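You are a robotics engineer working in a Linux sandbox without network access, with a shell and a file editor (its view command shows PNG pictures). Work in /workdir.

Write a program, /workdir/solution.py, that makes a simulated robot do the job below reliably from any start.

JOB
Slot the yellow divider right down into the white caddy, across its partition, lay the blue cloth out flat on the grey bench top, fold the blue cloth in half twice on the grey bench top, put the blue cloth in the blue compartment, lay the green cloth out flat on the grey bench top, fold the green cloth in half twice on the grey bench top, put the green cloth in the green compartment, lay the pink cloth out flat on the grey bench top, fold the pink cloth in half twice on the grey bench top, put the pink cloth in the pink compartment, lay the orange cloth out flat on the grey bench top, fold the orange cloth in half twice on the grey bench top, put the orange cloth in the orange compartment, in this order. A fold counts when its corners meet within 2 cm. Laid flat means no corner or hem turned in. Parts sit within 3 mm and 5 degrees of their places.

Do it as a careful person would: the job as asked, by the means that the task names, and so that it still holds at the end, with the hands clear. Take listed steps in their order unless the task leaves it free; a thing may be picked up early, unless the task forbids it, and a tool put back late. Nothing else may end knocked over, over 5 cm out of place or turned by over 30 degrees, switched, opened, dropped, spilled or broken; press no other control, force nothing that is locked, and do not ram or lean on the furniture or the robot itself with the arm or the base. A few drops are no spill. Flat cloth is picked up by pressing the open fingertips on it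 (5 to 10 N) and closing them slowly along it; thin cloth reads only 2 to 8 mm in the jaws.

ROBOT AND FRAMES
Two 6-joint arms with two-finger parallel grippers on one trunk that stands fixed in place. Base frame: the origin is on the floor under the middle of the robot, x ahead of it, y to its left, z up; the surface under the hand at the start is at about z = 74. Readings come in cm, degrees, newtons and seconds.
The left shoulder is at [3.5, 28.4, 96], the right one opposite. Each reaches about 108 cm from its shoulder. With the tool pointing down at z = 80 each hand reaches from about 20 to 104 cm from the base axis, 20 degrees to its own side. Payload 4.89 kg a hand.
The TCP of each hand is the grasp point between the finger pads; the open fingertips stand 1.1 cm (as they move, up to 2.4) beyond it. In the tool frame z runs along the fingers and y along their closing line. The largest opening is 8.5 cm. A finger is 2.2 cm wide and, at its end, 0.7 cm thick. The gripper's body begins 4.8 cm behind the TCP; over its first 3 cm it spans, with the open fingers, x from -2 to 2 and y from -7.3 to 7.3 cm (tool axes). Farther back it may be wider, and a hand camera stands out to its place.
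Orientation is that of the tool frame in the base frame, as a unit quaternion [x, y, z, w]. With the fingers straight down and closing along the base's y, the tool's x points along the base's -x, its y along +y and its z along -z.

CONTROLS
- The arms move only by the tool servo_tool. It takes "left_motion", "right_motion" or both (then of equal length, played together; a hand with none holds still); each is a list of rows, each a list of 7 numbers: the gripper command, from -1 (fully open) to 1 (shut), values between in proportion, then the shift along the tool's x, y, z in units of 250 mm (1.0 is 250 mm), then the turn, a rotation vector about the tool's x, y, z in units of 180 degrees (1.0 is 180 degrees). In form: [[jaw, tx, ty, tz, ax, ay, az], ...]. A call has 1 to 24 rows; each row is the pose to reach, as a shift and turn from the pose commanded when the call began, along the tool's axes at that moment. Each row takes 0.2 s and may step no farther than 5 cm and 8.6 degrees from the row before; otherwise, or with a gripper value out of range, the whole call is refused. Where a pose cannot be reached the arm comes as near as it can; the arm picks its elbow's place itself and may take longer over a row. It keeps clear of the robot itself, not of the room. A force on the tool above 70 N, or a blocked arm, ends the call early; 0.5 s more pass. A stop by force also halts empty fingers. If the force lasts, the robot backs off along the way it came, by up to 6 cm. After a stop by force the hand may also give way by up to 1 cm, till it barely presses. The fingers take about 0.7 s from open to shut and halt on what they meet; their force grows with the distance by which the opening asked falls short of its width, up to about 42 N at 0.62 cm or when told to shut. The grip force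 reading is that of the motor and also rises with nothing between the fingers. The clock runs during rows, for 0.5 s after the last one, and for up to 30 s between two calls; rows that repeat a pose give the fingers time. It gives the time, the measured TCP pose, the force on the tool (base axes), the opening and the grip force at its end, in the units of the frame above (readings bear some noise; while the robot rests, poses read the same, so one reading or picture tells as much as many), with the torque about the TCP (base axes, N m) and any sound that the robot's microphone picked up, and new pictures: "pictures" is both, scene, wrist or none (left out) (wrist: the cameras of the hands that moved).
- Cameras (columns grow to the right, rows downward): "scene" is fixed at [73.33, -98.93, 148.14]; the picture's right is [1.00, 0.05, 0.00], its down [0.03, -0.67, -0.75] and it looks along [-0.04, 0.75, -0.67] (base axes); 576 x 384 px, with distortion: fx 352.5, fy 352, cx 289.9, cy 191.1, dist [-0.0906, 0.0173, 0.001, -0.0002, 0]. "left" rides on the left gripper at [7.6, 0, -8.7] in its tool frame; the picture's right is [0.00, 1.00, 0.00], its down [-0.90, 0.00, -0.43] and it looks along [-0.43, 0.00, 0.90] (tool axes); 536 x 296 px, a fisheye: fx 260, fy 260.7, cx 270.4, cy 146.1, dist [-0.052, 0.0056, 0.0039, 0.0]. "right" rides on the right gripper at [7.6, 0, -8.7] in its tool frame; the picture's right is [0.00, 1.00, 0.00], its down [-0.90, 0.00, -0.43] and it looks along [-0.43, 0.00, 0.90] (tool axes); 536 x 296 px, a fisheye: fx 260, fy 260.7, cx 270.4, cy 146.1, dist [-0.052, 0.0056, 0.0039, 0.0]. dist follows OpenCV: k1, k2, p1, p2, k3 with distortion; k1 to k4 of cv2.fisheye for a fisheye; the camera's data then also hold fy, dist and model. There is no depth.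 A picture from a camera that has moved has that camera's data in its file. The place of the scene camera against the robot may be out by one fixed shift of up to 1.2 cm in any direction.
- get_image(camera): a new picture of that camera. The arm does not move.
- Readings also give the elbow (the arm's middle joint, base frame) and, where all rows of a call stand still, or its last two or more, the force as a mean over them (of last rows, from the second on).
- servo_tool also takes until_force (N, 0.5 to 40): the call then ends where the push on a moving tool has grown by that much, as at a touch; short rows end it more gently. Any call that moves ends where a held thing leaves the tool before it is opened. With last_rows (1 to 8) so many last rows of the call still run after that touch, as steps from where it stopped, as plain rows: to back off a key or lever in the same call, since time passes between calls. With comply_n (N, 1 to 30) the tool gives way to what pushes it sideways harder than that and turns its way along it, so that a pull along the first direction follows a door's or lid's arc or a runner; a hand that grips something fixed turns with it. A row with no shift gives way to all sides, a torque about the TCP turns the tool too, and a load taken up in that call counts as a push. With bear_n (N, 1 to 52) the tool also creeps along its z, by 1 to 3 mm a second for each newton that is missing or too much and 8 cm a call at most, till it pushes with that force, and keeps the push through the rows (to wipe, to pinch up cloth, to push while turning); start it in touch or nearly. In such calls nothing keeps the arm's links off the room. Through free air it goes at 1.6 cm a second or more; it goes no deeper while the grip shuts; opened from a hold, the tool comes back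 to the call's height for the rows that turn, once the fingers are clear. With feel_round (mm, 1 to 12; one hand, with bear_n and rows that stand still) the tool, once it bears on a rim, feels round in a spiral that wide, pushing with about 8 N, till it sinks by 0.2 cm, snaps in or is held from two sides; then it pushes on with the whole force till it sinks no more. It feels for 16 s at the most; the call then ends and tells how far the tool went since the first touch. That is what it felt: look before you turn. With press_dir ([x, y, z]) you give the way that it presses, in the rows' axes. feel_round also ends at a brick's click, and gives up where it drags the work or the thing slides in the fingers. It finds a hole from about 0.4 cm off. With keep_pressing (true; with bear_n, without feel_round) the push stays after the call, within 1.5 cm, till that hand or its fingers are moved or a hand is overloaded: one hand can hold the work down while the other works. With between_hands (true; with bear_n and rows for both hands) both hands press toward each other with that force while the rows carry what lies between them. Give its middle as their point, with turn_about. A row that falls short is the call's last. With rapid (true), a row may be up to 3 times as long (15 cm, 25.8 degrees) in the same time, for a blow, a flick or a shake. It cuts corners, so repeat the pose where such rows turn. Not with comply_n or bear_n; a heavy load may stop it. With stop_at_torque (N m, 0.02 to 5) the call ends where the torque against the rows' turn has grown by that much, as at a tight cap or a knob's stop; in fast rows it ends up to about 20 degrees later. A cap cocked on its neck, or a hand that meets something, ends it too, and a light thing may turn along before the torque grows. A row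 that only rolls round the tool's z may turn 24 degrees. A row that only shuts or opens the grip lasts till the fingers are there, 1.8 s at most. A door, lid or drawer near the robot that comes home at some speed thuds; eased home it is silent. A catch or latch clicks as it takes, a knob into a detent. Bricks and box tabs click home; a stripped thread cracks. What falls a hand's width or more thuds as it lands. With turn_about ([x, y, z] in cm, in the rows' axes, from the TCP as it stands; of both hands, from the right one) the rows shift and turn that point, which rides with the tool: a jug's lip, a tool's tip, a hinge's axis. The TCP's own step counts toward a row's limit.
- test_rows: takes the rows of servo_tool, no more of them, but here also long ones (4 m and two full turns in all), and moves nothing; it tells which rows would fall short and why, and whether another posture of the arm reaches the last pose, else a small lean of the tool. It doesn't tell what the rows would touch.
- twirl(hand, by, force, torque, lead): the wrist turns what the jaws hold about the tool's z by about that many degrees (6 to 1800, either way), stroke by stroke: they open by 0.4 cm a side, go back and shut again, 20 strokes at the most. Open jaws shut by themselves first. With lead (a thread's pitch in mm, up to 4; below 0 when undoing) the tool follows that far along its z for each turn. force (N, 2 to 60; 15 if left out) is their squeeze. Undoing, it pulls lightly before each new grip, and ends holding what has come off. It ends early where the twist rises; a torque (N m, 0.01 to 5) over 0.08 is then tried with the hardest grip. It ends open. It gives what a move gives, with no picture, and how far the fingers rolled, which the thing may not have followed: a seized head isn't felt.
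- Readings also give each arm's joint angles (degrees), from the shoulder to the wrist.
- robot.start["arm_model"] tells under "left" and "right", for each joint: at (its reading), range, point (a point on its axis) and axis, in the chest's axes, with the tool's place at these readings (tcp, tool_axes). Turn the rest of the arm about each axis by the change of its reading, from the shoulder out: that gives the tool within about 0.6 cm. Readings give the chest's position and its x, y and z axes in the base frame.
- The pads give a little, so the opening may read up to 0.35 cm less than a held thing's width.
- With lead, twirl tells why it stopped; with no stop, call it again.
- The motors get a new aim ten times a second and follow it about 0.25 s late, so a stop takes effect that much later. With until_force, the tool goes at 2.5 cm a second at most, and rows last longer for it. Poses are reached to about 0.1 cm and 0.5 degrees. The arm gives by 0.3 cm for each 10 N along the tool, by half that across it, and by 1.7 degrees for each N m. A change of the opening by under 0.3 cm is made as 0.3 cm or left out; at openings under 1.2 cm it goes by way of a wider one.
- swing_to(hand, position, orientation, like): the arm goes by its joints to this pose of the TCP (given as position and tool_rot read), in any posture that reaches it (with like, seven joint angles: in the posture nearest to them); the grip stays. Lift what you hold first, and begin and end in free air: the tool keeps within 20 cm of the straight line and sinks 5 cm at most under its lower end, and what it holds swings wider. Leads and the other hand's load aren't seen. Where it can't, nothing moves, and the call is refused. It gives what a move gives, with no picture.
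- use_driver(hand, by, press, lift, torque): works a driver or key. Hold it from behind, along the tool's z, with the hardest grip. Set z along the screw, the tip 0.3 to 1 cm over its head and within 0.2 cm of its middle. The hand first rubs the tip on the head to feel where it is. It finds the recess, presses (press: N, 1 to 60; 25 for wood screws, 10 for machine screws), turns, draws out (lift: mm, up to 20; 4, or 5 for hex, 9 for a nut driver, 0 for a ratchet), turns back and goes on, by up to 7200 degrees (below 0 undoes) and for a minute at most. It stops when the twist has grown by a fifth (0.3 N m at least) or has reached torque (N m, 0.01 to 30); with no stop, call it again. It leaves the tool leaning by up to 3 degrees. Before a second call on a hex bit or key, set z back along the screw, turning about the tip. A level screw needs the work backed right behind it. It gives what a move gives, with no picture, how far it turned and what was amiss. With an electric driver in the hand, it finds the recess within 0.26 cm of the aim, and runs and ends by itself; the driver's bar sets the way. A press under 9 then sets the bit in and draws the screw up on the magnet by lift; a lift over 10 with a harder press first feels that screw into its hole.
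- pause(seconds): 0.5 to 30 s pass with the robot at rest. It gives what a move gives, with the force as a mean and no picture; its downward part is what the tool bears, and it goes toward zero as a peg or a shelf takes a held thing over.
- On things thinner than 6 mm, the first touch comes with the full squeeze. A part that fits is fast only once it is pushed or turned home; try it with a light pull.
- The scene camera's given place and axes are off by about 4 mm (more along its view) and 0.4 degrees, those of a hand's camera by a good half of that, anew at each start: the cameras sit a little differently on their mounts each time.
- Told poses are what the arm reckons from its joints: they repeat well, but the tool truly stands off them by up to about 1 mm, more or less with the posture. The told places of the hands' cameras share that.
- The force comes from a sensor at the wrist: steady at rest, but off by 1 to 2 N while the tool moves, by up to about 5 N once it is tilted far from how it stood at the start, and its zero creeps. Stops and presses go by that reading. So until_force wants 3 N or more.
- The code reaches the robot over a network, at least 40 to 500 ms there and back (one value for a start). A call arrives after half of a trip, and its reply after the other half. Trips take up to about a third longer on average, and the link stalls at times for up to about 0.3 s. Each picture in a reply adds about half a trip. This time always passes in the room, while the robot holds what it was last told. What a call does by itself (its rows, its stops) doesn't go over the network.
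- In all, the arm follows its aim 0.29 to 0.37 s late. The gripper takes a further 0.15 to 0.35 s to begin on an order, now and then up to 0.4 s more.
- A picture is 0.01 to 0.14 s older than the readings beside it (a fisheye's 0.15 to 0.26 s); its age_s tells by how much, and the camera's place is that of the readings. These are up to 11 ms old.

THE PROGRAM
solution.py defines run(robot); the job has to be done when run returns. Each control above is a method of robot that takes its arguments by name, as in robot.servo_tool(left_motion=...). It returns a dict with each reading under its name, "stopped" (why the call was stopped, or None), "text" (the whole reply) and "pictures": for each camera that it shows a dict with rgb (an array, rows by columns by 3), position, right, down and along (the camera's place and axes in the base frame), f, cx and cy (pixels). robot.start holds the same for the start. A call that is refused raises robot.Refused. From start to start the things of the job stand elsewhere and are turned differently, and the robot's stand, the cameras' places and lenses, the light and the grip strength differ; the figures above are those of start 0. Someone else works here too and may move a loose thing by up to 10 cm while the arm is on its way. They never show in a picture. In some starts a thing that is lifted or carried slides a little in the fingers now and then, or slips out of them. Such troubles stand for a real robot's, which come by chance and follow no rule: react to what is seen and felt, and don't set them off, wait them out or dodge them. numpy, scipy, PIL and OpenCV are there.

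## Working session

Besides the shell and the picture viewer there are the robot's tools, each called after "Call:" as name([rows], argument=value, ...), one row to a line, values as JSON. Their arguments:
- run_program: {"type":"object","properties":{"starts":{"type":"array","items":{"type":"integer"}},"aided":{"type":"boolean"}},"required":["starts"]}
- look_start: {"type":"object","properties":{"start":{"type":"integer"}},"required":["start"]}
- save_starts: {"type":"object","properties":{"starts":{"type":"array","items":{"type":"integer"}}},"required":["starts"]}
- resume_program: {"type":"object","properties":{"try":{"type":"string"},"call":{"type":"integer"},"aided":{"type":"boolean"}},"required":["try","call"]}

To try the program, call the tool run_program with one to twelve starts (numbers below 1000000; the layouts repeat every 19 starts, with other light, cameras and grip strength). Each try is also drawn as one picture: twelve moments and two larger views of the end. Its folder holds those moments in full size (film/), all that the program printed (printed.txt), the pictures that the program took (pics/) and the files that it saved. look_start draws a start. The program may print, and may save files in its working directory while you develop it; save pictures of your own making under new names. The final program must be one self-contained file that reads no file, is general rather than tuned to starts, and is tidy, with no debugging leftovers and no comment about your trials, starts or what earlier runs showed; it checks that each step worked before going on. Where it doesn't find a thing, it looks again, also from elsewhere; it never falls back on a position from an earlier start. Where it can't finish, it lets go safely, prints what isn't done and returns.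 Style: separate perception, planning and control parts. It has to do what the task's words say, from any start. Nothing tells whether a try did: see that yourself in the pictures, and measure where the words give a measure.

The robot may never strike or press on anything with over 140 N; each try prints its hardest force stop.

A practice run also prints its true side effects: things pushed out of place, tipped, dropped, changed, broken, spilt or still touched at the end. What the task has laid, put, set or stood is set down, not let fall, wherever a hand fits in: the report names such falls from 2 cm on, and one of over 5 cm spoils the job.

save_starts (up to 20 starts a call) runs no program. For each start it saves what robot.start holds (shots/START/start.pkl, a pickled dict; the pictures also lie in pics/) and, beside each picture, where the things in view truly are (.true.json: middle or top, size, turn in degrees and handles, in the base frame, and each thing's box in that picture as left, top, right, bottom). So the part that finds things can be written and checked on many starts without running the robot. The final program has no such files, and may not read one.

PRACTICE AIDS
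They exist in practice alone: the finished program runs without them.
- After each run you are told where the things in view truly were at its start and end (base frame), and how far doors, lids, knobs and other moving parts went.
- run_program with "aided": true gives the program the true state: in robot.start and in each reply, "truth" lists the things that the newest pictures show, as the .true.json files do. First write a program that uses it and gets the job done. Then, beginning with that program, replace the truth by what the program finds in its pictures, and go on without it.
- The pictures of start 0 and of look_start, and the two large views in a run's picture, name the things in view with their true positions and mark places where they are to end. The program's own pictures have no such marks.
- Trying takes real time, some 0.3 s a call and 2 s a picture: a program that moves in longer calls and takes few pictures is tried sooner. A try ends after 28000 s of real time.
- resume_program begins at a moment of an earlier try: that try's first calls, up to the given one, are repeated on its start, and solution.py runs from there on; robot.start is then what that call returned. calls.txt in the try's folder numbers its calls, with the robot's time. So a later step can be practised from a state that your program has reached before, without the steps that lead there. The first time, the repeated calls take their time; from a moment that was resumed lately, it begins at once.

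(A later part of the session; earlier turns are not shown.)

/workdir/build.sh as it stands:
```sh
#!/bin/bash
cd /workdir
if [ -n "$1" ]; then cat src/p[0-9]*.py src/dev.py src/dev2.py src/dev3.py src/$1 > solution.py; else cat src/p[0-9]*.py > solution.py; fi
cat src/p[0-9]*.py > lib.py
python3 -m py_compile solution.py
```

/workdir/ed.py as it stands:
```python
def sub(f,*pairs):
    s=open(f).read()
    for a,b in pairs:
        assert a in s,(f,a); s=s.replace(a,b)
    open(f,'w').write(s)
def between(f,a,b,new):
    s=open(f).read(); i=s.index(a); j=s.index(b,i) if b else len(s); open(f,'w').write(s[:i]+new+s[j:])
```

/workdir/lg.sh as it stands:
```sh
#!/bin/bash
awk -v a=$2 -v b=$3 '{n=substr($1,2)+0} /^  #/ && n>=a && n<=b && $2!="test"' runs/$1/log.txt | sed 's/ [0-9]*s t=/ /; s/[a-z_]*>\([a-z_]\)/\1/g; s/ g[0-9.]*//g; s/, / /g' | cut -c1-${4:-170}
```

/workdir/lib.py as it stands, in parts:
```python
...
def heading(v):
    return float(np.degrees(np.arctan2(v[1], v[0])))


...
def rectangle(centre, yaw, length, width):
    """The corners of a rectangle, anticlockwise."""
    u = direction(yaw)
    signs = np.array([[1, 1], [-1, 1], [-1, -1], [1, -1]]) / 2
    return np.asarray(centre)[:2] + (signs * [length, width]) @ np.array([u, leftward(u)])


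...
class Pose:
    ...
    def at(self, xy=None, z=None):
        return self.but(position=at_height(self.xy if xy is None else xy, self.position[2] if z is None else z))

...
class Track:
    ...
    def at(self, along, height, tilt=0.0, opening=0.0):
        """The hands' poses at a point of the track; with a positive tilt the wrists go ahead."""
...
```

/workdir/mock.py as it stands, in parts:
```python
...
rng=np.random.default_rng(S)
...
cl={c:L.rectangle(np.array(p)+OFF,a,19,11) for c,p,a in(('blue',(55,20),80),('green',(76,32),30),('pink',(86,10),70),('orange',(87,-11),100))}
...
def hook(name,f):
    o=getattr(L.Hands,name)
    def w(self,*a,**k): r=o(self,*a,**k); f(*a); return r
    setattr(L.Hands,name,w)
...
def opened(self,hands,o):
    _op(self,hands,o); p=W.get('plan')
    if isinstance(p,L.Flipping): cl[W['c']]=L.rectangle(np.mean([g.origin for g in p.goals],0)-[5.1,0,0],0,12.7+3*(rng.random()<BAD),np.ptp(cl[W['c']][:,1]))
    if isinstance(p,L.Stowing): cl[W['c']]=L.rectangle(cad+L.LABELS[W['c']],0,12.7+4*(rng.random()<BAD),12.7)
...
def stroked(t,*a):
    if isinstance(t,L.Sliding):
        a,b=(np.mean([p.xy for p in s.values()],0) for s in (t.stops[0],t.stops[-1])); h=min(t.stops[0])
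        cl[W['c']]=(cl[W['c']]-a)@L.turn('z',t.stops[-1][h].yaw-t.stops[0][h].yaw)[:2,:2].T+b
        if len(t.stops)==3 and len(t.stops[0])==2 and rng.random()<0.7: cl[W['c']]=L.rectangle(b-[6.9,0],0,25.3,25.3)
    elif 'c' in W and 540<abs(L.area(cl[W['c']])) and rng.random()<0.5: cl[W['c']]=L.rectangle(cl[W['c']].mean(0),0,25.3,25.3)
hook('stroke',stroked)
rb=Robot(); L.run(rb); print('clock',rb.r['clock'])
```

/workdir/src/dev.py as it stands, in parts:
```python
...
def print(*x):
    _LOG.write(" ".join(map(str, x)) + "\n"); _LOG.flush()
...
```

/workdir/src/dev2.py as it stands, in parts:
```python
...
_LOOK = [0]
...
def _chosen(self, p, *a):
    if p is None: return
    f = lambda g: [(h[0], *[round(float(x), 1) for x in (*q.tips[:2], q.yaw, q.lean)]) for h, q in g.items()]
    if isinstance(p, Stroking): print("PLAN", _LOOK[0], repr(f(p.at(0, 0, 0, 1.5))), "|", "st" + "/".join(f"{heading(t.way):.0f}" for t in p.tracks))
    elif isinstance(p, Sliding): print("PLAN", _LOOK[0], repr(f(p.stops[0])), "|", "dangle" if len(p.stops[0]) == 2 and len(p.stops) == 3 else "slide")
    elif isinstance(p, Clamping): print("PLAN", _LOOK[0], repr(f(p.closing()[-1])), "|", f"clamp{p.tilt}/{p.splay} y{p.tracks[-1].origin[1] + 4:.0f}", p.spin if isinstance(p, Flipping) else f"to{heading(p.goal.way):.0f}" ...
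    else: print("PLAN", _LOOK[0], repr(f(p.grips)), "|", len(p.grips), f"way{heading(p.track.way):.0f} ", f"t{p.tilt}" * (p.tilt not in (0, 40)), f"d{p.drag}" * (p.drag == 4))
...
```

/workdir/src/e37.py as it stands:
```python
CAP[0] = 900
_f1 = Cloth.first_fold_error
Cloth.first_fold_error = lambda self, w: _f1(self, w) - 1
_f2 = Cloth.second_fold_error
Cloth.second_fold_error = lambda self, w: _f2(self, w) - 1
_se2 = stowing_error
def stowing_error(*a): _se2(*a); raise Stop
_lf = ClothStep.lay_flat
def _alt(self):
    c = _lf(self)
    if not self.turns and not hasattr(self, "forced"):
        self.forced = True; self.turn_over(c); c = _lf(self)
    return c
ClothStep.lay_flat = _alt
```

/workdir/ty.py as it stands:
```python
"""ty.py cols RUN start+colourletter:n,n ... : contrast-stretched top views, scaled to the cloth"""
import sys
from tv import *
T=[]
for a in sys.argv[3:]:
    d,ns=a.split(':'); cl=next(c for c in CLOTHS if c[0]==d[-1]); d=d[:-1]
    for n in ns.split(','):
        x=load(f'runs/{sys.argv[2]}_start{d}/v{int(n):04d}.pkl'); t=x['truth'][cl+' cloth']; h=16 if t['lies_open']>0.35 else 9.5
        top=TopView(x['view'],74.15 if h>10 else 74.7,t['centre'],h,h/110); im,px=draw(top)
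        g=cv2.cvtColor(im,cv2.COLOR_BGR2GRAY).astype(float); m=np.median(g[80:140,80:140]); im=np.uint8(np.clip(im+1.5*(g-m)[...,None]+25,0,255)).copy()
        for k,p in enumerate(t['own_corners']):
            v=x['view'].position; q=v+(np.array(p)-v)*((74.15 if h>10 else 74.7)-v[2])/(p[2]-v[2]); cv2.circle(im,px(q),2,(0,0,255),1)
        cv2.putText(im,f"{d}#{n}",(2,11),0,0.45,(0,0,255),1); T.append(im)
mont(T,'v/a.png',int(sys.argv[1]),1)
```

```bash
cd /workdir && cat > /tmp/e1.py <<'EOF'
from ed import *
sub('src/dev2.py',
('''    if isinstance(p, Stroking): print("PLAN", _LOOK[0], repr(f(p.at(0, 0, 0, 1.5))), "|", "st" + "/".join(f"{heading(t.way):.0f}" for t in p.tracks))
    elif isinstance(p, Sliding)''','''    if isinstance(p, Sliding)'''),
('''f"clamp{p.tilt}/{p.splay} y''','''f"clamp{'T' * isinstance(p, Turning)}{p.tilt}/{p.splay} y'''))
sub('mock.py',("hook('stroke',stroked)","hook('slide',stroked)"),
("    if isinstance(p,L.Flipping): cl","    if isinstance(p,L.Turning): cl[W['c']]=L.rectangle(np.mean([g.origin for g in p.goals],0)-[11.7,0,0],0,25.3-2*(rng.random()<0.3),25.3)\n    elif isinstance(p,L.Flipping): cl"),
("rng.random()<0.7: cl","rng.random()<0.4: cl"))
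EOF
PYTHONPATH=.:$PYTHONPATH python3 /tmp/e1.py && ./build.sh e37.py && for l in 3 7 13 18 6 17 9; do echo "== $l"; timeout 200 python3 mock.py $l; grep -v '^  #' /tmp/mock/log.txt | cut -c1-220 | sed 's/\[(.*)\] |/|/' | grep -v '^W\|^SPAN\|^  L' | tail -22; done
```

```text
== 3
clock 293.4
SEE 38 blue 0.15 | t92 0.32
PLAN 40 | 2 way180  t15 
SEE 51 blue 0.15 | t124 u1.82 | T [22.6 25.3 22.7 25.3 33.9 34.0] [0.1 0.1 0.1 0.1] 1 top1
PLAN 51 | dangle
SEE 57 blue 0.15 | t138 u-0.64 | T [25.3 25.2 25.3 25.2 35.7 35.7] [0.1 0.1 0.1 0.1] 1 top1
PLAN 57 | slide
SEE 63 blue 0.3 | t149 [25.2 25.3 25.2 25.3] d0.2 | T [25.3 25.3 25.3 25.3 35.9 35.7] [0.1 0.1 0.1 0.1] 1 top1
PLAN 63 | clampT48/30 y-4 150
SEE 74 blue 0.15 | t181 u-0.69 | T [25.3 25.3 25.3 25.3 35.8 35.8] [0.1 0.1 0.1 0.1] 1 top1
PLAN 74 | 2 way-0  t35 
SEE 87 blue 0.4 | t209 [25.1 12.5 25.1 12.5] d0.2 | T [12.7 25.2 12.7 25.2 28.2 28.2] [0.1 0.1 0.1 0.1] 1 top1
E-0.98
PLAN 87 | slide
SEE 93 blue 0.3 | t220 [12.6 25.2 12.6 25.3] d0.2 | T [12.7 25.3 12.7 25.3 28.4 28.3] [0.1 0.1 0.1 0.1] 1 top1
PLAN 93 | clamp48/22 y0 150
SEE 104 blue 0.7 | t249 [12.4 12.4 12.4 12.4] d0.2 | T [12.7 12.7 12.7 12.7 18.0 18.0] [0.1 0.1 0.1 0.1] 1 top1
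E-0.77 st0.4
PLAN 104 | slide
SEE 111 blue 0.3 | t265 [12.7 12.6 12.6 12.6] d0.2 | T [12.7 12.7 12.7 12.7 18.0 18.0] [0.1 0.1 0.1 0.1] 1 top1
PLAN 111 | clamp52/15 y4 to56
SEE 123 blue 1.0 | E-1.40 | T [12.8 12.8 12.8 12.8 18.1 18.1] [0.1 0.1 0.1 0.1] 1 top1
VAR STOP
== 7
clock 297.1
SEE 38 blue 0.15 | t94 0.32
PLAN 40 | 2 way180  t30 d4
SEE 51 blue 0.15 | t127 u1.82 | T [22.7 25.3 22.7 25.3 34.0 34.0] [0.1 0.1 0.1 0.1] 1 top1
PLAN 51 | dangle
SEE 57 blue 0.15 | t142 u1.84 | T [22.7 25.3 22.7 25.3 34.0 34.0] [0.1 0.1 0.1 0.1] 1 top1
PLAN 57 | slide
SEE 63 blue 0.3 | t153 [25.2 22.7 25.2 22.7] d0.2 | T [22.7 25.3 22.7 25.3 33.9 34.1] [0.1 0.1 0.1 0.1] 1 top1
PLAN 63 | clampT60/0 y-0 150
SEE 76 blue 0.15 | t186 u-0.71 | T [25.3 25.3 25.3 25.3 35.8 35.8] [0.1 0.1 0.1 0.1] 1 top1
PLAN 76 | 2 way0  t35 
SEE 89 blue 0.4 | t214 [25.1 12.5 25.1 12.5] d0.2 | T [12.7 25.3 12.7 25.3 28.3 28.3] [0.1 0.1 0.1 0.1] 1 top1
E-0.99
PLAN 89 | slide
SEE 95 blue 0.3 | t226 [12.6 25.3 12.6 25.3] d0.2 | T [12.7 25.3 12.7 25.3 28.3 28.3] [0.1 0.1 0.1 0.1] 1 top1
PLAN 95 | clamp60/0 y0 150
SEE 106 blue 0.7 | t255 [12.3 12.5 12.5 12.4] d0.2 | T [12.7 12.7 12.7 12.7 18.0 18.0] [0.1 0.1 0.1 0.1] 1 top1
E-0.68 st0.4
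PLAN 106 | slide
SEE 113 blue 0.3 | t271 [12.7 12.6 12.6 12.6] d0.2 | T [12.7 12.7 12.7 12.8 18.0 18.0] [0.1 0.1 0.1 0.1] 1 top1
PLAN 113 | clamp60/0 y0 to147
SEE 125 blue 1.0 | E-1.40 | T [12.8 12.8 12.8 12.8 18.1 18.1] [0.1 0.1 0.1 0.1] 1 top1
VAR STOP
== 13
clock 301.6
SEE 38 blue 0.15 | t94 0.32
PLAN 40 | 2 way180  t30 d4
SEE 51 blue 0.15 | t128 u1.82 | T [22.6 25.3 22.6 25.3 33.8 34.0] [0.1 0.1 0.1 0.1] 1 top1
PLAN 51 | dangle
SEE 57 blue 0.15 | t144 u1.86 | T [22.7 25.3 22.7 25.3 34.0 34.0] [0.1 0.1 0.1 0.1] 1 top1
PLAN 57 | slide
SEE 65 blue 0.3 | t156 [25.2 22.7 25.2 22.7] d0.2 | T [22.7 25.3 22.7 25.3 33.9 34.1] [0.1 0.1 0.1 0.1] 1 top1
PLAN 65 | clampT60/0 y4 150
SEE 79 blue 0.15 | t191 u-0.70 | T [25.3 25.3 25.3 25.3 35.8 35.8] [0.1 0.1 0.1 0.1] 1 top1
PLAN 79 | 2 way-0  t35 
SEE 92 blue 0.4 | t219 [25.1 12.5 25.1 12.5] d0.2 | T [12.7 25.2 12.7 25.2 28.2 28.2] [0.1 0.1 0.1 0.1] 1 top1
E-0.98
PLAN 92 | slide
SEE 98 blue 0.3 | t231 [12.6 25.2 12.6 25.3] d0.2 | T [12.7 25.3 12.7 25.3 28.4 28.3] [0.1 0.1 0.1 0.1] 1 top1
PLAN 98 | clamp60/0 y4 150
SEE 108 blue 0.7 | t259 [12.4 12.4 12.3 12.4] d0.2 | T [12.7 12.7 12.7 12.7 18.0 18.0] [0.1 0.1 0.1 0.1] 1 top1
E-0.75 st0.2
PLAN 108 | slide
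SEE 115 blue 0.3 | t276 [12.8 12.6 12.5 12.6] d0.2 | T [12.7 12.7 12.7 12.7 18.0 18.0] [0.1 0.1 0.1 0.1] 1 top1
PLAN 115 | clamp60/0 y4 to147
SEE 127 blue 1.0 | E-1.40 | T [12.8 12.8 12.8 12.8 18.1 18.1] [0.1 0.1 0.1 0.1] 1 top1
VAR STOP
== 18
clock 312.9
SEE 51 blue 0.15 | t124 u1.82 | T [22.6 25.3 22.6 25.3 33.8 34.0] [0.1 0.1 0.1 0.1] 1 top1
PLAN 51 | dangle
SEE 58 blue 0.15 | t143 u1.89 | T [22.7 25.3 22.7 25.3 34.0 34.0] [0.1 0.1 0.1 0.1] 1 top1
PLAN 58 | slide
SEE 64 blue 0.3 | t154 [25.2 22.7 25.2 22.7] d0.2 | T [22.7 25.3 22.7 25.3 34.0 34.0] [0.1 0.1 0.1 0.1] 1 top1
PLAN 64 | clampT60/0 y-8 150
SEE 75 blue 0.15 | t185 u1.26 | T [23.3 25.3 23.3 25.3 34.4 34.4] [0.1 0.1 0.1 0.1] 1 top1
PLAN 75 | dangle
SEE 82 blue 0.15 | t205 u-0.73 | T [25.2 25.2 25.2 25.2 35.6 35.6] [0.1 0.1 0.1 0.1] 1 top1
PLAN 82 | 2 way0  t35 
SEE 94 blue 0.4 | t229 [25.1 12.5 25.1 12.5] d0.2 | T [12.7 25.2 12.7 25.2 28.2 28.2] [0.1 0.1 0.1 0.1] 1 top1
E-0.98
PLAN 94 | slide
SEE 100 blue 0.3 | t241 [12.6 25.2 12.6 25.3] d0.2 | T [12.7 25.3 12.7 25.3 28.4 28.3] [0.1 0.1 0.1 0.1] 1 top1
PLAN 100 | clamp60/0 y-2 150
SEE 111 blue 0.7 | t270 [12.4 12.4 12.3 12.4] d0.2 | T [12.7 12.7 12.7 12.7 18.0 18.0] [0.1 0.1 0.1 0.1] 1 top1
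E-0.75 st0.2
PLAN 111 | slide
SEE 118 blue 0.3 | t286 [12.8 12.6 12.5 12.6] d0.2 | T [12.7 12.7 12.7 12.7 18.0 18.0] [0.1 0.1 0.1 0.1] 1 top1
PLAN 118 | clamp60/0 y-2 to147
SEE 130 blue 1.0 | E-1.40 | T [12.8 12.8 12.8 12.8 18.1 18.1] [0.1 0.1 0.1 0.1] 1 top1
VAR STOP
== 6
clock 297.5
SEE 38 blue 0.15 | t94 0.32
PLAN 40 | 2 way180  t30 
SEE 51 blue 0.15 | t128 u-0.71 | T [25.3 25.3 25.4 25.3 35.8 35.9] [0.1 0.1 0.1 0.1] 1 top1
PLAN 51 | dangle
SEE 57 blue 0.15 | t143 u-0.72 | T [25.2 25.3 25.2 25.3 35.7 35.7] [0.1 0.1 0.1 0.1] 1 top1
PLAN 57 | slide
SEE 65 blue 0.3 | t155 [25.2 25.2 25.2 25.3] d0.1 | T [25.3 25.3 25.3 25.3 35.8 35.8] [0.1 0.1 0.1 0.1] 1 top1
PLAN 65 | clampT60/0 y10 150
SEE 77 blue 0.15 | t188 u-0.70 | T [25.3 25.3 25.3 25.3 35.8 35.8] [0.1 0.1 0.1 0.1] 1 top1
PLAN 77 | 2 way0  t35 
SEE 90 blue 0.4 | t216 [25.1 12.5 25.1 12.5] d0.2 | T [12.7 25.2 12.7 25.2 28.2 28.2] [0.1 0.1 0.1 0.1] 1 top1
E-0.98
PLAN 90 | slide
SEE 96 blue 0.3 | t227 [12.6 25.2 12.6 25.3] d0.2 | T [12.7 25.3 12.7 25.3 28.4 28.3] [0.1 0.1 0.1 0.1] 1 top1
PLAN 96 | clamp60/0 y10 150
SEE 106 blue 0.7 | t255 [12.4 12.4 12.4 12.4] d0.1 | T [12.7 12.7 12.7 12.7 18.0 18.0] [0.1 0.1 0.1 0.1] 1 top1
E-0.80 st0.4
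PLAN 106 | slide
SEE 113 blue 0.3 | t271 [12.7 12.6 12.6 12.6] d0.2 | T [12.7 12.7 12.7 12.7 18.0 18.0] [0.1 0.1 0.1 0.1] 1 top1
PLAN 113 | clamp60/0 y10 to146
SEE 125 blue 1.0 | E-1.40 | T [12.8 12.8 12.8 12.8 18.1 18.1] [0.1 0.1 0.1 0.1] 1 top1
VAR STOP
== 17
clock 297.1
SEE 38 blue 0.15 | t92 0.32
PLAN 40 | 2 way180  t30 
SEE 51 blue 0.15 | t125 u1.82 | T [22.7 25.3 22.7 25.3 34.0 34.0] [0.1 0.1 0.1 0.1] 1 top1
PLAN 51 | dangle
SEE 57 blue 0.15 | t141 u-0.66 | T [25.3 25.3 25.3 25.3 35.8 35.8] [0.1 0.1 0.1 0.1] 1 top1
PLAN 57 | slide
SEE 63 blue 0.3 | t151 [25.2 25.3 25.2 25.3] d0.2 | T [25.3 25.3 25.3 25.3 35.8 35.8] [0.1 0.1 0.1 0.1] 1 top1
PLAN 63 | clampT48/22 y-6 150
SEE 74 blue 0.15 | t183 u-0.72 | T [25.3 25.3 25.3 25.3 35.8 35.8] [0.1 0.1 0.1 0.1] 1 top1
PLAN 74 | 2 way0  t35 
SEE 87 blue 0.4 | t211 [25.1 12.5 25.1 12.5] d0.2 | T [12.7 25.3 12.7 25.3 28.3 28.3] [0.1 0.1 0.1 0.1] 1 top1
E-0.84
PLAN 87 | slide
SEE 93 blue 0.3 | t222 [12.6 25.3 12.6 25.3] d0.2 | T [12.7 25.3 12.7 25.3 28.3 28.3] [0.1 0.1 0.1 0.1] 1 top1
PLAN 93 | clamp52/15 y0 150
SEE 105 blue 0.7 | t253 [12.4 12.4 12.4 12.4] d0.1 | T [12.7 12.7 12.7 12.7 18.0 18.0] [0.1 0.1 0.1 0.1] 1 top1
E-0.79 st0.2
PLAN 105 | slide
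SEE 112 blue 0.3 | t269 [12.8 12.6 12.5 12.6] d0.2 | T [12.7 12.7 12.7 12.7 18.0 18.0] [0.1 0.1 0.1 0.1] 1 top1
PLAN 112 | clamp54/0 y4 to56
SEE 124 blue 1.0 | E-1.40 | T [12.8 12.8 12.8 12.8 18.1 18.1] [0.1 0.1 0.1 0.1] 1 top1
VAR STOP
== 9
clock 294.1
SEE 38 blue 0.15 | t92 0.32
PLAN 40 | 2 way180  t30 
SEE 51 blue 0.15 | t123 u-0.71 | T [25.4 25.3 25.4 25.3 35.8 35.9] [0.1 0.1 0.1 0.1] 1 top1
PLAN 51 | dangle
SEE 57 blue 0.15 | t138 u-0.64 | T [25.2 25.2 25.2 25.2 35.6 35.6] [0.1 0.1 0.1 0.1] 1 top1
PLAN 57 | slide
SEE 63 blue 0.3 | t149 [25.2 25.3 25.2 25.3] d0.2 | T [25.3 25.3 25.3 25.3 35.9 35.7] [0.1 0.1 0.1 0.1] 1 top1
PLAN 63 | clampT48/22 y4 150
SEE 74 blue 0.15 | t180 u-0.71 | T [25.3 25.3 25.3 25.3 35.8 35.8] [0.1 0.1 0.1 0.1] 1 top1
PLAN 74 | 2 way0  t35 
SEE 87 blue 0.4 | t208 [25.1 12.5 25.1 12.5] d0.2 | T [12.7 25.2 12.7 25.2 28.2 28.2] [0.1 0.1 0.1 0.1] 1 top1
E-0.98
PLAN 87 | slide
SEE 93 blue 0.3 | t220 [12.6 25.2 12.6 25.3] d0.2 | T [12.7 25.3 12.7 25.3 28.4 28.3] [0.1 0.1 0.1 0.1] 1 top1
PLAN 93 | clamp52/15 y4 150
SEE 105 blue 0.7 | t250 [12.4 12.3 12.4 12.4] d0.2 | T [12.7 12.7 12.7 12.7 18.0 18.0] [0.1 0.1 0.1 0.1] 1 top1
E-0.74 st0.2
PLAN 105 | slide
SEE 112 blue 0.3 | t266 [12.7 12.6 12.5 12.7] d0.2 | T [12.7 12.7 12.7 12.7 18.0 17.9] [0.1 0.1 0.1 0.1] 1 top1
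PLAN 112 | clamp54/0 y6 to57
SEE 124 blue 1.0 | E-1.40 | T [12.8 12.8 12.8 12.8 18.1 18.1] [0.1 0.1 0.1 0.1] 1 top1
VAR STOP
```

```bash
cd /workdir && sed -i 's/^CAP\[0\] = 900/CAP[0] = 950/' src/e37.py && ./build.sh e37.py
```

```text
(no output)
```

Call:
run_program(starts=[209,212,216,218,222,227], aided=true)

```text
start 209: the program ran to its end; ended at 326 s after 124 calls; force stops 0; side effects: none; picture: runs/050_start209/film.png
truly, at the start (base frame, cm): yellow divider middle [64.0, -21.0, 77.2], turned -90.0 degrees; blue cloth middle [54.8, 20.2, 75.8], its own corners [[59.8, 21.9, 74.1], [52.1, 24.3, 74.1], [45.1, 11.2, 74.3], [65.0, 14.9, 74.1]], 36% lying open; grey bench top top [70.0, -12.7, 74.0], turned -90.0 degrees; blue compartment top [55.6, -33.6, 74.4], turned -90.0 degrees; green cloth middle [74.4, 30.7, 75.7], its own corners [[78.0, 31.1, 74.1], [74.8, 24.8, 74.1], [80.7, 28.3, 77.3], [77.4, 41.4, 74.1]], 24% lying open; green compartment top [55.6, -50.4, 74.4], turned -90.0 degrees; pink cloth middle [86.8, 13.5, 75.4], its own corners [[82.6, 21.9, 74.1], [83.2, 12.2, 74.1], [92.4, 2.2, 74.1], [97.4, 11.3, 74.5]], 29% lying open; pink compartment top [72.4, -33.6, 74.4], turned -90.0 degrees; orange cloth middle [86.2, -12.5, 75.5], its own corners [[84.2, -3.5, 74.1], [90.4, -11.4, 74.1], [91.0, -22.7, 74.5], [74.4, -9.6, 74.1]], 38% lying open; orange compartment top [72.4, -50.4, 74.4], turned -90.0 degrees; white cloth caddy middle [64.0, -42.0, 76.0], turned -90.0 degrees; divider stand middle [64.0, -21.0, 75.1], turned -90.0 degrees
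truly, at the end (base frame, cm): yellow divider middle [64.2, -41.9, 77.0], turned -90.0 degrees; blue cloth middle [55.9, -33.0, 74.8], its own corners [[49.3, -27.4, 75.1], [49.5, -27.3, 75.0], [49.4, -27.1, 74.5], [49.9, -27.5, 75.2]], 26% lying open; grey bench top top [70.0, -12.7, 74.0], turned -90.0 degrees; blue compartment top [55.8, -33.4, 74.4], turned -90.0 degrees; green cloth middle [74.3, 31.3, 75.6], its own corners [[78.1, 31.1, 74.1], [74.5, 24.7, 74.1], [80.6, 32.9, 77.2], [77.4, 41.4, 74.1]], 24% lying open; green compartment top [55.7, -50.2, 74.4], turned -90.0 degrees; pink cloth middle [86.8, 13.5, 75.4], its own corners [[82.6, 21.9, 74.1], [83.2, 12.2, 74.1], [92.4, 2.2, 74.1], [97.4, 11.3, 74.5]], 29% lying open; pink compartment top [72.6, -33.5, 74.4], turned -90.0 degrees; orange cloth middle [86.2, -12.5, 75.5], its own corners [[84.2, -3.4, 74.1], [90.4, -11.4, 74.1], [91.0, -22.7, 74.5], [74.5, -9.6, 74.1]], 38% lying open; orange compartment top [72.5, -50.3, 74.4], turned -90.0 degrees; white cloth caddy middle [64.1, -41.9, 76.0], turned -90.0 degrees; divider stand middle [64.0, -21.0, 75.1], turned -90.0 degrees

start 212: the program ran to its end; ended at 529 s after 194 calls; force stops 0; side effects: none; picture: runs/050_start212/film.png
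truly, at the start (base frame, cm): yellow divider middle [49.0, -21.0, 77.2], turned -90.0 degrees; blue cloth middle [39.7, 20.2, 75.8], its own corners [[44.8, 21.9, 74.1], [37.1, 24.3, 74.1], [30.1, 11.2, 74.3], [50.0, 14.9, 74.1]], 36% lying open; grey bench top top [55.0, -12.7, 74.0], turned -90.0 degrees; blue compartment top [40.6, -33.6, 74.4], turned -90.0 degrees; green cloth middle [60.5, 28.4, 75.6], its own corners [[64.4, 20.8, 74.1], [68.2, 32.6, 75.7], [51.0, 37.6, 74.1], [49.9, 19.9, 76.7]], 46% lying open; green compartment top [40.6, -50.4, 74.4], turned -90.0 degrees; pink cloth middle [67.0, 11.4, 75.5], its own corners [[63.3, 19.5, 74.1], [63.6, 12.1, 74.1], [72.3, -0.1, 74.1], [75.3, 4.7, 74.8]], 24% lying open; pink compartment top [57.4, -33.6, 74.4], turned -90.0 degrees; orange cloth middle [71.2, -12.5, 75.5], its own corners [[69.2, -3.4, 74.1], [75.4, -11.4, 74.1], [76.0, -22.7, 74.5], [59.4, -9.6, 74.1]], 38% lying open; orange compartment top [57.4, -50.4, 74.4], turned -90.0 degrees; white cloth caddy middle [49.0, -42.0, 76.0], turned -90.0 degrees; divider stand middle [49.0, -21.0, 75.1], turned -90.0 degrees
truly, at the end (base frame, cm): yellow divider middle [49.2, -42.1, 77.0], turned -90.0 degrees; blue cloth middle [38.3, 1.8, 74.1], its own corners [[50.7, -10.9, 74.5], [50.7, 14.2, 75.1], [26.0, 14.7, 73.3], [26.2, -9.9, 74.2]], 99% lying open; grey bench top top [55.0, -12.7, 74.0], turned -90.0 degrees; blue compartment top [40.7, -33.6, 74.4], turned -90.0 degrees; green cloth middle [60.5, 28.3, 75.6], its own corners [[64.4, 20.8, 74.1], [68.2, 32.6, 75.7], [51.0, 37.7, 74.1], [50.0, 19.3, 76.3]], 48% lying open; green compartment top [40.7, -50.4, 74.4], turned -90.0 degrees; pink cloth middle [67.1, 11.3, 75.4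], its own corners [[63.3, 19.5, 74.1], [63.6, 12.1, 74.1], [72.3, -0.1, 74.1], [75.2, 4.6, 74.7]], 24% lying open; pink compartment top [57.5, -33.7, 74.4], turned -90.0 degrees; orange cloth middle [71.2, -12.5, 75.5], its own corners [[69.2, -3.4, 74.1], [75.4, -11.4, 74.1], [76.0, -22.7, 74.5], [59.5, -9.6, 74.1]], 38% lying open; orange compartment top [57.5, -50.5, 74.4], turned -90.0 degrees

start 216: the program ran to its end; ended at 304 s after 124 calls; force stops 0; side effects: none; picture: runs/050_start216/film.png
truly, at the start (base frame, cm): yellow divider middle [69.0, -21.0, 77.2], turned -90.0 degrees; blue cloth middle [59.8, 20.2, 75.8], its own corners [[64.8, 21.9, 74.1], [57.1, 24.3, 74.1], [50.1, 11.2, 74.3], [70.0, 14.9, 74.1]], 36% lying open; grey bench top top [75.0, -12.7, 74.0], turned -90.0 degrees; blue compartment top [60.6, -33.6, 74.4], turned -90.0 degrees; green cloth middle [78.9, 31.6, 75.9], its own corners [[82.5, 31.7, 74.1], [79.4, 25.6, 77.6], [84.2, 27.3, 76.5], [82.5, 41.9, 74.1]], 23% lying open; green compartment top [60.6, -50.4, 74.4], turned -90.0 degrees; pink cloth middle [89.5, 9.6, 75.3], its own corners [[85.5, 15.8, 74.3], [85.7, 7.3, 74.1], [94.9, -1.4, 74.1], [100.4, 7.4, 74.3]], 29% lying open; pink compartment top [77.4, -33.6, 74.4], turned -90.0 degrees; orange cloth middle [91.2, -12.5, 75.5], its own corners [[89.2, -3.5, 74.1], [95.4, -11.4, 74.1], [96.0, -22.7, 74.5], [79.4, -9.6, 74.1]], 38% lying open; orange compartment top [77.4, -50.4, 74.4], turned -90.0 degrees; white cloth caddy middle [69.0, -42.0, 76.0], turned -90.0 degrees; divider stand middle [69.0, -21.0, 75.1], turned -90.0 degrees
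truly, at the end (base frame, cm): yellow divider middle [69.1, -41.9, 77.0], turned -90.0 degrees; blue cloth middle [61.0, -33.0, 75.0], its own corners [[54.0, -28.2, 75.1], [54.2, -28.0, 75.0], [54.1, -28.0, 74.8], [54.7, -27.9, 75.2]], 25% lying open; grey bench top top [75.0, -12.7, 74.0], turned -90.0 degrees; blue compartment top [60.6, -33.5, 74.4], turned -90.0 degrees; green cloth middle [78.7, 32.5, 75.8], its own corners [[82.8, 31.6, 74.1], [74.9, 25.8, 76.3], [84.3, 30.3, 76.9], [82.5, 41.9, 74.1]], 23% lying open; green compartment top [60.5, -50.3, 74.4], turned -90.0 degrees; pink cloth middle [89.5, 9.6, 75.3], its own corners [[85.5, 15.8, 74.3], [85.7, 7.3, 74.1], [94.9, -1.4, 74.1], [100.4, 7.3, 74.3]], 30% lying open; pink compartment top [77.4, -33.5, 74.4], turned -90.0 degrees; orange cloth middle [91.2, -12.5, 75.5], its own corners [[89.2, -3.5, 74.1], [95.4, -11.4, 74.1], [96.0, -22.7, 74.5], [79.5, -9.6, 74.1]], 38% lying open; orange compartment top [77.3, -50.3, 74.4], turned -90.0 degrees; white cloth caddy middle [69.0, -41.9, 76.0], turned -90.0 degrees; divider stand middle [69.0, -20.9, 75.1], turned -91.0 degrees

start 218: the program ran to its end; ended at 322 s after 126 calls; force stops 0; side effects: none; picture: runs/050_start218/film.png
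truly, at the start (base frame, cm): yellow divider middle [54.0, -16.0, 77.2], turned -90.0 degrees; blue cloth middle [44.8, 25.2, 75.8], its own corners [[49.8, 26.9, 74.1], [42.1, 29.3, 74.1], [35.1, 16.2, 74.3], [55.0, 19.9, 74.1]], 36% lying open; grey bench top top [60.0, -7.7, 74.0], turned -90.0 degrees; blue compartment top [45.6, -28.6, 74.4], turned -90.0 degrees; green cloth middle [63.8, 36.5, 75.6], its own corners [[67.5, 36.3, 74.1], [65.3, 29.6, 74.3], [69.4, 35.0, 77.9], [67.6, 46.0, 74.1]], 23% lying open; green compartment top [45.6, -45.4, 74.4], turned -90.0 degrees; pink cloth middle [76.7, 16.8, 75.6], its own corners [[73.0, 23.8, 74.1], [71.7, 15.9, 74.1], [82.7, 5.8, 74.1], [85.5, 11.7, 75.4]], 24% lying open; pink compartment top [62.4, -28.6, 74.4], turned -90.0 degrees; orange cloth middle [76.2, -7.5, 75.5], its own corners [[74.2, 1.5, 74.1], [80.4, -6.4, 74.1], [81.0, -17.7, 74.5], [64.4, -4.6, 74.1]], 38% lying open; orange compartment top [62.4, -45.4, 74.4], turned -90.0 degrees; white cloth caddy middle [54.0, -37.0, 76.0], turned -90.0 degrees; divider stand middle [54.0, -16.0, 75.1], turned -90.0 degrees
truly, at the end (base frame, cm): yellow divider middle [54.1, -37.1, 77.0], turned -90.0 degrees; blue cloth middle [46.0, -29.0, 74.8], its own corners [[52.1, -22.6, 74.9], [51.3, -23.0, 74.8], [51.4, -22.8, 74.5], [52.2, -23.4, 75.2]], 26% lying open; grey bench top top [60.0, -7.7, 74.0], turned -90.0 degrees; blue compartment top [45.7, -28.5, 74.4], turned -90.0 degrees; green cloth middle [63.7, 36.8, 75.5], its own corners [[67.5, 36.3, 74.1], [65.3, 29.6, 74.3], [69.2, 37.8, 77.6], [67.6, 46.0, 74.1]], 24% lying open; green compartment top [45.6, -45.3, 74.4], turned -90.0 degrees; pink cloth middle [76.7, 16.8, 75.6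], its own corners [[73.0, 23.8, 74.1], [71.7, 15.9, 74.1], [82.7, 5.8, 74.1], [85.5, 11.7, 75.4]], 24% lying open; pink compartment top [62.5, -28.7, 74.4], turned -90.0 degrees; orange cloth middle [76.2, -7.5, 75.5], its own corners [[74.2, 1.5, 74.1], [80.4, -6.4, 74.1], [81.0, -17.7, 74.5], [64.5, -4.6, 74.1]], 38% lying open; orange compartment top [62.4, -45.5, 74.4], turned -90.0 degrees; divider stand middle [54.0, -16.0, 75.1], turned -90.0 degrees; white cloth caddy middle [54.0, -37.0, 76.0], turned -90.0 degrees

start 222: the program ran to its end; ended at 362 s after 128 calls; force stops 0; side effects: none; picture: runs/050_start222/film.png
truly, at the start (base frame, cm): yellow divider middle [69.0, -16.0, 77.2], turned -90.0 degrees; blue cloth middle [59.7, 25.2, 75.8], its own corners [[64.8, 26.9, 74.1], [57.1, 29.4, 74.1], [50.1, 16.2, 74.3], [70.0, 19.9, 74.1]], 36% lying open; grey bench top top [75.0, -7.7, 74.0], turned -90.0 degrees; blue compartment top [60.6, -28.6, 74.4], turned -90.0 degrees; green cloth middle [78.7, 36.3, 75.7], its own corners [[82.2, 36.0, 74.1], [80.5, 29.7, 74.4], [83.6, 34.7, 79.4], [82.6, 47.0, 74.1]], 27% lying open; green compartment top [60.6, -45.4, 74.4], turned -90.0 degrees; pink cloth middle [92.3, 18.5, 75.3], its own corners [[86.2, 22.8, 74.3], [85.2, 16.6, 74.1], [100.9, 10.0, 74.1], [101.8, 12.9, 74.2]], 27% lying open; pink compartment top [77.4, -28.6, 74.4], turned -90.0 degrees; orange cloth middle [91.2, -7.5, 75.5], its own corners [[89.2, 1.6, 74.1], [95.4, -6.4, 74.1], [96.0, -17.7, 74.5], [79.4, -4.6, 74.1]], 38% lying open; orange compartment top [77.4, -45.4, 74.4], turned -90.0 degrees; white cloth caddy middle [69.0, -37.0, 76.0], turned -90.0 degrees; divider stand middle [69.0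, -16.0, 75.1], turned -90.0 degrees
truly, at the end (base frame, cm): yellow divider middle [69.2, -36.8, 77.0], turned -90.0 degrees; blue cloth middle [60.7, -27.7, 74.8], its own corners [[54.0, -22.2, 75.3], [54.3, -22.2, 75.1], [54.1, -22.1, 75.0], [54.8, -22.1, 75.5]], 26% lying open; grey bench top top [75.0, -7.7, 74.0], turned -90.0 degrees; blue compartment top [60.8, -28.3, 74.4], turned -90.0 degrees; green cloth middle [78.4, 36.4, 75.5], its own corners [[82.5, 36.0, 74.1], [80.5, 29.7, 74.2], [82.2, 37.4, 79.2], [82.6, 47.0, 74.1]], 28% lying open; green compartment top [60.7, -45.1, 74.4], turned -90.0 degrees; pink cloth middle [92.3, 18.5, 75.3], its own corners [[86.2, 22.8, 74.3], [85.2, 16.6, 74.1], [100.9, 10.0, 74.1], [101.8, 12.9, 74.2]], 27% lying open; pink compartment top [77.6, -28.4, 74.4], turned -90.0 degrees; orange cloth middle [91.2, -7.5, 75.5], its own corners [[89.2, 1.6, 74.1], [95.4, -6.4, 74.1], [96.0, -17.7, 74.5], [79.5, -4.5, 74.1]], 38% lying open; orange compartment top [77.5, -45.2, 74.4], turned -90.0 degrees; white cloth caddy middle [69.1, -36.7, 76.0], turned -90.0 degrees; divider stand middle [69.0, -15.7, 75.1], turned -90.0 degrees

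start 227: the program ran to its end; ended at 336 s after 134 calls; force stops 0; side effects: none; picture: runs/050_start227/film.png
truly, at the start (base frame, cm): yellow divider middle [69.0, -31.0, 77.2], turned -90.0 degrees; blue cloth middle [59.8, 10.2, 75.8], its own corners [[64.8, 11.9, 74.1], [57.1, 14.4, 74.1], [50.1, 1.2, 74.3], [70.0, 4.9, 74.1]], 36% lying open; grey bench top top [75.0, -22.7, 74.0], turned -90.0 degrees; blue compartment top [60.6, -43.6, 74.4], turned -90.0 degrees; green cloth middle [78.9, 21.3, 75.7], its own corners [[82.6, 21.0, 74.1], [79.7, 14.3, 74.1], [84.7, 22.3, 79.0], [82.0, 32.5, 74.1]], 26% lying open; green compartment top [60.6, -60.4, 74.4], turned -90.0 degrees; pink cloth middle [90.8, 3.2, 75.5], its own corners [[84.7, 9.0, 74.5], [80.3, 3.9, 74.1], [98.4, -5.8, 74.1], [101.1, 4.2, 74.3]], 35% lying open; pink compartment top [77.4, -43.6, 74.4], turned -90.0 degrees; orange cloth middle [91.2, -22.5, 75.5], its own corners [[89.2, -13.4, 74.1], [95.4, -21.4, 74.1], [96.0, -32.7, 74.5], [79.5, -19.6, 74.1]], 38% lying open; orange compartment top [77.4, -60.4, 74.4], turned -90.0 degrees; divider stand middle [69.0, -31.0, 75.1], turned -90.0 degrees; white cloth caddy middle [69.0, -52.0, 76.0], turned -90.0 degrees
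truly, at the end (base frame, cm): yellow divider middle [69.1, -52.0, 77.0], turned -90.0 degrees; blue cloth middle [61.1, -43.0, 74.8], its own corners [[54.6, -37.3, 75.1], [54.8, -37.1, 75.0], [54.6, -37.1, 74.5], [55.2, -37.3, 75.2]], 27% lying open; grey bench top top [75.0, -22.7, 74.0], turned -90.0 degrees; blue compartment top [60.7, -43.5, 74.4], turned -90.0 degrees; green cloth middle [78.9, 21.4, 75.6], its own corners [[82.6, 21.0, 74.1], [79.7, 14.3, 74.1], [84.8, 23.4, 77.5], [82.0, 32.5, 74.1]], 26% lying open; green compartment top [60.6, -60.3, 74.4], turned -90.0 degrees; pink cloth middle [90.8, 3.2, 75.5], its own corners [[84.7, 9.0, 74.5], [80.2, 4.0, 74.1], [98.4, -5.8, 74.1], [101.1, 4.2, 74.3]], 35% lying open; pink compartment top [77.5, -43.6, 74.4], turned -90.0 degrees; orange cloth middle [91.2, -22.5, 75.5], its own corners [[89.2, -13.4, 74.1], [95.4, -21.4, 74.1], [96.0, -32.7, 74.5], [79.5, -19.5, 74.1]], 38% lying open; orange compartment top [77.4, -60.4, 74.4], turned -90.0 degrees; white cloth caddy middle [69.1, -52.0, 76.0], turned -90.0 degrees; divider stand middle [69.0, -31.0, 75.1], turned -90.0 degrees
```

```bash
cd /workdir && python3 fs.py 050
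```

```text
209 SLOT 0.13 65.1 
  B@96 .36 [2] u-0.30(24.6,35.2) d u-0.50(25.1,35.5) > T60/0 u-0.66(25.3,35.8) [2] F1#88=0.4 E-0.53 > 60/0 F2#105=0.6 E-0.15 > 60/0 STOW#124=0.6 top1.9 E-0.98 STOP t 325.6
212 SLOT 0.05 67.6 
  B@100 .36 [2] u1.98 d u-0.38(24.4,35.5) > T48/30 u-0.56(25.2,35.6) [2] F1#90=3.1 E0.22 > > 48/30 F2#114=3.1 E1.84 !second fold don't meet. .26 [1] .39 [2] .54 [2] .69 d .72 [2] .63 [2] u1.96 d u0.33(24.4,34.3) > STOP t 528.0
216 SLOT 0.14 59.6 
  B@90 .36 [2] u0.64 d u-0.26(24.3,34.9) > T60/0 u-0.46(25.1,35.8) [2] F1#88=0.4 E-0.55 > 60/0 F2#105=0.7 E-0.27 > 60/0 STOW#124=0.8 top2.2 E-1.13 STOP t 303.6
218 SLOT 0.11 65.0 
  B@96 .36 [2] u2.82 d u-0.53(24.8,34.7) > T48/22 u-0.70(25.3,35.8) [2] F1#88=0.5 E-0.44 > 52/15 F2#106=1.2 E0.25 > 54/0 STOW#126=1.0 top2.1 E-1.05 STOP t 321.4
222 SLOT 0.13 71.0 
  B@107 .36 [2] u0.49 d u0.02(23.9,34.7) > T60/0 u-0.15(24.3,35.6) [2] F1#93=0.4 E-0.40 > 60/0 F2#109=0.6 E-0.31 > 60/0 STOW#128=0.8 top1.9 E-0.94 STOP t 361.0
227 SLOT 0.11 65.1 
  B@96 .36 [2] u1.03 d u0.57 > T60/0 u-0.69(25.4,35.9) [2] F1#92=0.6 E-0.59 > > 60/0 F2#115=1.0 E-0.23 > 60/0 STOW#134=0.6 top1.9 E-1.04 STOP t 336.1
```

```bash
cd /workdir && cp -r src old/src_050 && python3 t35.py 050; python3 t36.py 050; ./lg.sh 050_start212 60 92 | cut -c1-260; python3 ty.py 4 050 212b:76,90 222b:79,93 2>&1 | tail -3
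```

```text
209b #58 near[2 3] z[0.2 0.1 0.5 0.8] 
209b #75 near[0 1] z[0.1 0.9 0.1 0.2] | F1#88 [0.3 0.4 0.4 0.3] z[0.2 1.2 0.1 0.1] | F2#105 0.6 in[0.0 0.6 0.5 0.4] z[0.6 0.4 0.1 0.7] | ov#112 0.6 in[0.0 0.6 0.6 0.4] z[-0.1 -0.1 -0.4 0.1] | ST#124 0.6 in[0.1 0.2 0.0 0.6] z[0.7 0.6 0.1 0.8] 
212b #58 near[2 3] z[0.1 0.1 1.2 0.3] 
212b #75 near[0 1] z[0.3 0.9 0.1 0.3] | F1#90 [0.7 3.1 3.1 0.7] z[0.5 1.1 0.7 0.1] | F2#114 3.1 in[0.4 1.5 0.0 2.0] z[0.6 0.6 0.5 1.4] 
212b #188 near[2 3] z[0.5 1.1 0.2 0.9] 
216b #58 near[2 3] z[0.2 0.1 1.2 1.7] 
216b #75 near[0 1] z[0.1 0.9 0.1 0.1] | F1#88 [0.2 0.4 0.4 0.2] z[0.4 1.2 0.8 0.1] | F2#105 0.7 in[0.0 0.5 0.5 0.2] z[1.0 0.7 0.5 1.1] | ov#112 0.8 in[0.0 0.6 0.6 0.2] z[0.2 -0.1 -0.1 0.3] | ST#124 0.8 in[0.0 0.1 0.0 0.4] z[0.7 0.6 0.4 0.8] 
218b #58 near[2 3] z[0.2 0.1 0.3 1.7] 
218b #75 near[0 1] z[0.1 0.9 0.1 0.1] | F1#88 [0.2 0.5 0.5 0.2] z[0.3 1.3 0.1 0.1] | F2#106 1.2 in[0.0 1.2 1.1 0.6] z[0.4 0.3 0.1 0.7] | ov#114 1.3 in[0.0 1.3 1.1 0.7] z[0.1 0.1 -0.1 0.4] | ST#126 1.0 in[0.0 0.8 0.6 0.5] z[0.5 0.4 0.1 0.8] 
222b #58 near[2 3] z[0.2 0.1 1.3 1.9] 
222b #78 near[0 1] z[0.1 0.9 0.3 0.1] | F1#93 [0.4 0.4 0.4 0.4] z[0.3 1.6 1.4 0.2] | F2#109 0.6 in[0.0 0.6 0.4 0.3] z[1.1 0.7 0.6 1.2] | ov#116 0.6 in[0.0 0.6 0.4 0.3] z[0.5 0.3 0.1 0.6] | ST#128 0.8 in[0.0 0.2 0.0 0.5] z[0.9 0.7 0.6 1.1] 
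227b #58 near[2 3] z[0.2 0.1 0.1 2.3] 
227b #77 near[0 1] z[0.1 0.9 0.5 0.1] | F1#92 [0.3 0.6 0.6 0.3] z[0.3 1.1 0.1 0.1] | F2#115 1.0 in[0.0 0.8 0.6 0.3] z[0.5 0.3 0.1 0.7] | ov#122 1.0 in[0.0 0.8 0.9 0.3] z[0.3 0.2 -0.6 0.5] | ST#134 0.6 in[0.1 0.1 0.0 0.6] z[0.7 0.6 0.1 0.8] 
050 209b F2 0.6 long [-0.1  0.2 -0.2] lat [ 0.0  0.5  0.4] z [ 0.1  0.4  0.6  0.7] 60/0 y-0 150 None
         ST 0.6 long [-0.1  0.1 -0.5] lat [-0.2 -0.3 -0.4] z [ 0.1  0.6  0.7  0.8] 60/0 y0 to146 
050 212b F2 3.1 long [ 0.8 -0.3 -1.2] lat [-3.0 -0.3 -1.6] z [ 0.5  0.6  0.6  1.4] 48/30 y0 150 None
050 216b F2 0.7 long [-0.1  0.6  0.2] lat [ 0.1  0.1  0.3] z [ 0.5  0.7  1.0  1.1] 60/0 y0 150 None
         ST 0.8 long [-0.1  0.1 -0.6] lat [-0.0 -0.2  0.1] z [ 0.4  0.6  0.7  0.8] 60/0 y0 to146 
050 218b F2 1.2 long [-0.1  0.7  0.0] lat [-0.1  0.8  0.7] z [ 0.1  0.3  0.4  0.7] 52/15 y4 150 None
         ST 1.0 long [-0.2  0.2 -0.6] lat [-0.1  0.7  0.8] z [ 0.1  0.4  0.5  0.8] 54/0 y6 to56 
050 222b F2 0.6 long [-0.2  0.1 -0.2] lat [ 0.0  0.5  0.4] z [ 0.6  0.7  1.1  1.2] 60/0 y4 150 None
         ST 0.8 long [-0.2  0.1 -0.7] lat [-0.1 -0.1 -0.0] z [ 0.6  0.7  0.9  1.1] 60/0 y4 to145 
050 227b F2 1.0 long [-0.2  0.8  0.4] lat [ 0.0  0.1  0.1] z [ 0.1  0.3  0.5  0.7] 60/0 y-2 150 None
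         ST 0.6 long [-0.2  0.0 -0.6] lat [-0.0 -0.2 -0.2] z [ 0.1  0.6  0.7  0.8] 60/0 y-2 to146 
F2 [-0.1  0.4 -0.1  0.0  0.3  0.3] [ 0.4  0.4  0.5  1.1  0.3  0.8]
ST [-0.2  0.1 -0.6 -0.1 -0.2 -0.0] [ 0.0  0.1  0.1  0.1  0.4  0.4]
  #61 161.9 stfollow | l [37.55 9.26 75.39] F[-0.5 1.1 6.9] w8.01 | r [37.98 -9.76 75.47] F[-0.7 -0.2 2.8] w7.96
  #62 164.1 ssfollow | l [33.97 11.52 75.38] F[1.4 -0.7 5.3] w8.01 | r [33.97 -7.46 75.43] F[0.8 -1.7 4.9] w8.01
  #63 168.2 llook_from | l [46.32 50.0 103.68] F[-0.54 0.59 0.59] w8.51 | r [37.97 7.28 108.13] F[-0.58 0.28 0.45] w8.51
  #64 lllook right
  #66 174.9 tfollow | l [27.13 16.56 77.12] F[4.3 2.0 -2.7] w6.2 | r [27.0 -12.6 77.16] F[-1.8 -3.2 0.7] w6.2
  #67 177.9 tclamp | l [26.02 12.94 74.35] F[4.3 2.1 -2.7] w6.2 | r [25.97 -8.98 74.39] F[-2.6 -2.8 0.6] w6.2
  #68 180.6 cfollow | l [26.37 14.23 76.02] F[4.3 1.3 -2.6] w0.15 | r [26.42 -10.26 76.02] F[-1.2 -2.0 1.6] w0.15
  #69 186.4 cfollow | l [27.8 13.33 93.96] F[4.5 1.9 -3.0] w0.15 | r [27.89 -9.48 93.71] F[-2.0 -3.0 0.7] w0.15
  #70 190.9 cfollow | l [37.2 13.58 87.63] F[3.8 1.7 -2.8] w0.15 | r [36.96 -9.64 87.55] F[-2.0 -2.5 0.9] w0.15
  #71 194.3 tpfollow | l [53.04 13.79 77.72] F[4.1 1.2 -2.1] w0.15 | r [52.68 -9.87 77.55] F[-1.2 -2.1 1.7] w0.15
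  #72 196.2 _tpopen | l [53.04 13.79 77.72] F[3.79 1.47 -2.3] w2.35 | r [52.76 -9.93 77.58] F[-1.43 -2.26 1.87] w2.35
  #73 198.2 _tput_down | l [53.56 18.3 78.83] F[4.2 1.8 -2.2] w2.35 | r [53.23 -14.19 78.87] F[-2.2 -2.3 1.3] w2.35
  #74 202.5 llook_from | l [46.11 50.01 103.97] F[-0.67 0.48 0.58] w8.51 | r [39.33 -2.63 111.63] F[-1.05 -0.73 0.92] w8.51
  #75 lllook right
  #77 209.1 tfollow | l [41.64 20.23 87.03] F[-0.7 0.6 0.8] w4.49 | r [39.29 -6.79 88.41] F[-0.1 0.2 1.2] w4.31
  #78 212.6 tfollow | l [40.48 13.84 76.47] F[-0.4 -0.1 1.7] w3.32 | r [39.32 -7.76 76.48] F[-1.9 -0.7 7.3] w3.43
  #79 219.5 fpshut | l [40.52 13.83 76.52] F[-1.38 0.45 7.27] w0.24 | r [39.29 -7.75 76.56] F[-1.75 -0.73 7.21] w0.24
  #80 221.4 fpinch | l [40.52 13.86 79.38] F[-0.8 0.1 -0.4] w0.24 | r [39.25 -7.8 79.36] F[-1.0 0.5 -0.2] w0.24
  #81 224.6 fffollow | l [24.02 10.85 90.02] F[-0.3 0.1 -0.9] w0.24 | r [24.15 -10.86 90.03] F[-0.4 -0.7 -0.3] w0.24
  #82 228.5 flfollow | l [48.77 10.75 77.87] F[-1.1 0.3 -2.0] w0.24 | r [48.82 -10.88 77.9] F[-1.0 -0.1 -1.0] w0.24
  #83 230.5 fflopen | l [48.76 10.75 77.86] F[-1.02 0.4 -2.0] w2.44 | r [48.8 -10.89 77.9] F[-1.11 -0.15 -1.04] w2.44
  #84 231.8 fflay | l [51.92 10.88 79.96] F[-0.3 0.8 -2.0] w2.44 | r [51.92 -10.83 79.99] F[-1.4 0.3 -1.4] w2.44
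  #85 235.4 llook_from | l [45.79 49.87 104.06] F[-0.86 0.85 0.48] w8.51 | r [41.86 5.3 95.68] F[-0.21 -0.09 0.34] w8.47
  #86 lllook right
  #87 237.8 llook_from | r [42.03 5.5 100.64] F[-0.99 -0.02 0.09] w8.47
  #88 lllook right
  #89 240.3 llook_from | r [42.06 4.88 105.68] F[-0.57 0.45 0.13] w8.47
  #90 lllook right
    d=pickle.load(open(f,'rb')); d['view']=View(d['pic'],View.tint_of(d['pic'])); return d
                  ~~~~^^^^^^^^
FileNotFoundError: [Errno 2] No such file or directory: 'runs/050_start212/v0076.pkl'
```

```bash
cd /workdir && python3 ty.py 3 050 212b:75,86,90 222b:78,93 209b:75 2>&1 | tail -3; grep -n "^SEE 75\|^PLAN 75\|^SEE 90" runs/050_start212/log.txt
```

```text
94:SEE 75 blue 0.15 | t202 u-0.56 | T [25.5 25.2 25.4 25.8 36.5 35.6] [0.3 0.9 0.1 0.3] 1.0 top0.9
96:PLAN 75 [('l', 40.5, 13.8, -93.3, 0.0), ('r', 39.3, -7.8, 86.7, 0.0)] | 2 way0  t35 
112:SEE 90 blue 0.4 | t240 [26.  13.7 25.4 12.1] d1.0 | T [25.5 3.1 25.2 0.7 24.5 26.2] [0.5 1.1 0.7 0.1] 0.53 top1.3
```

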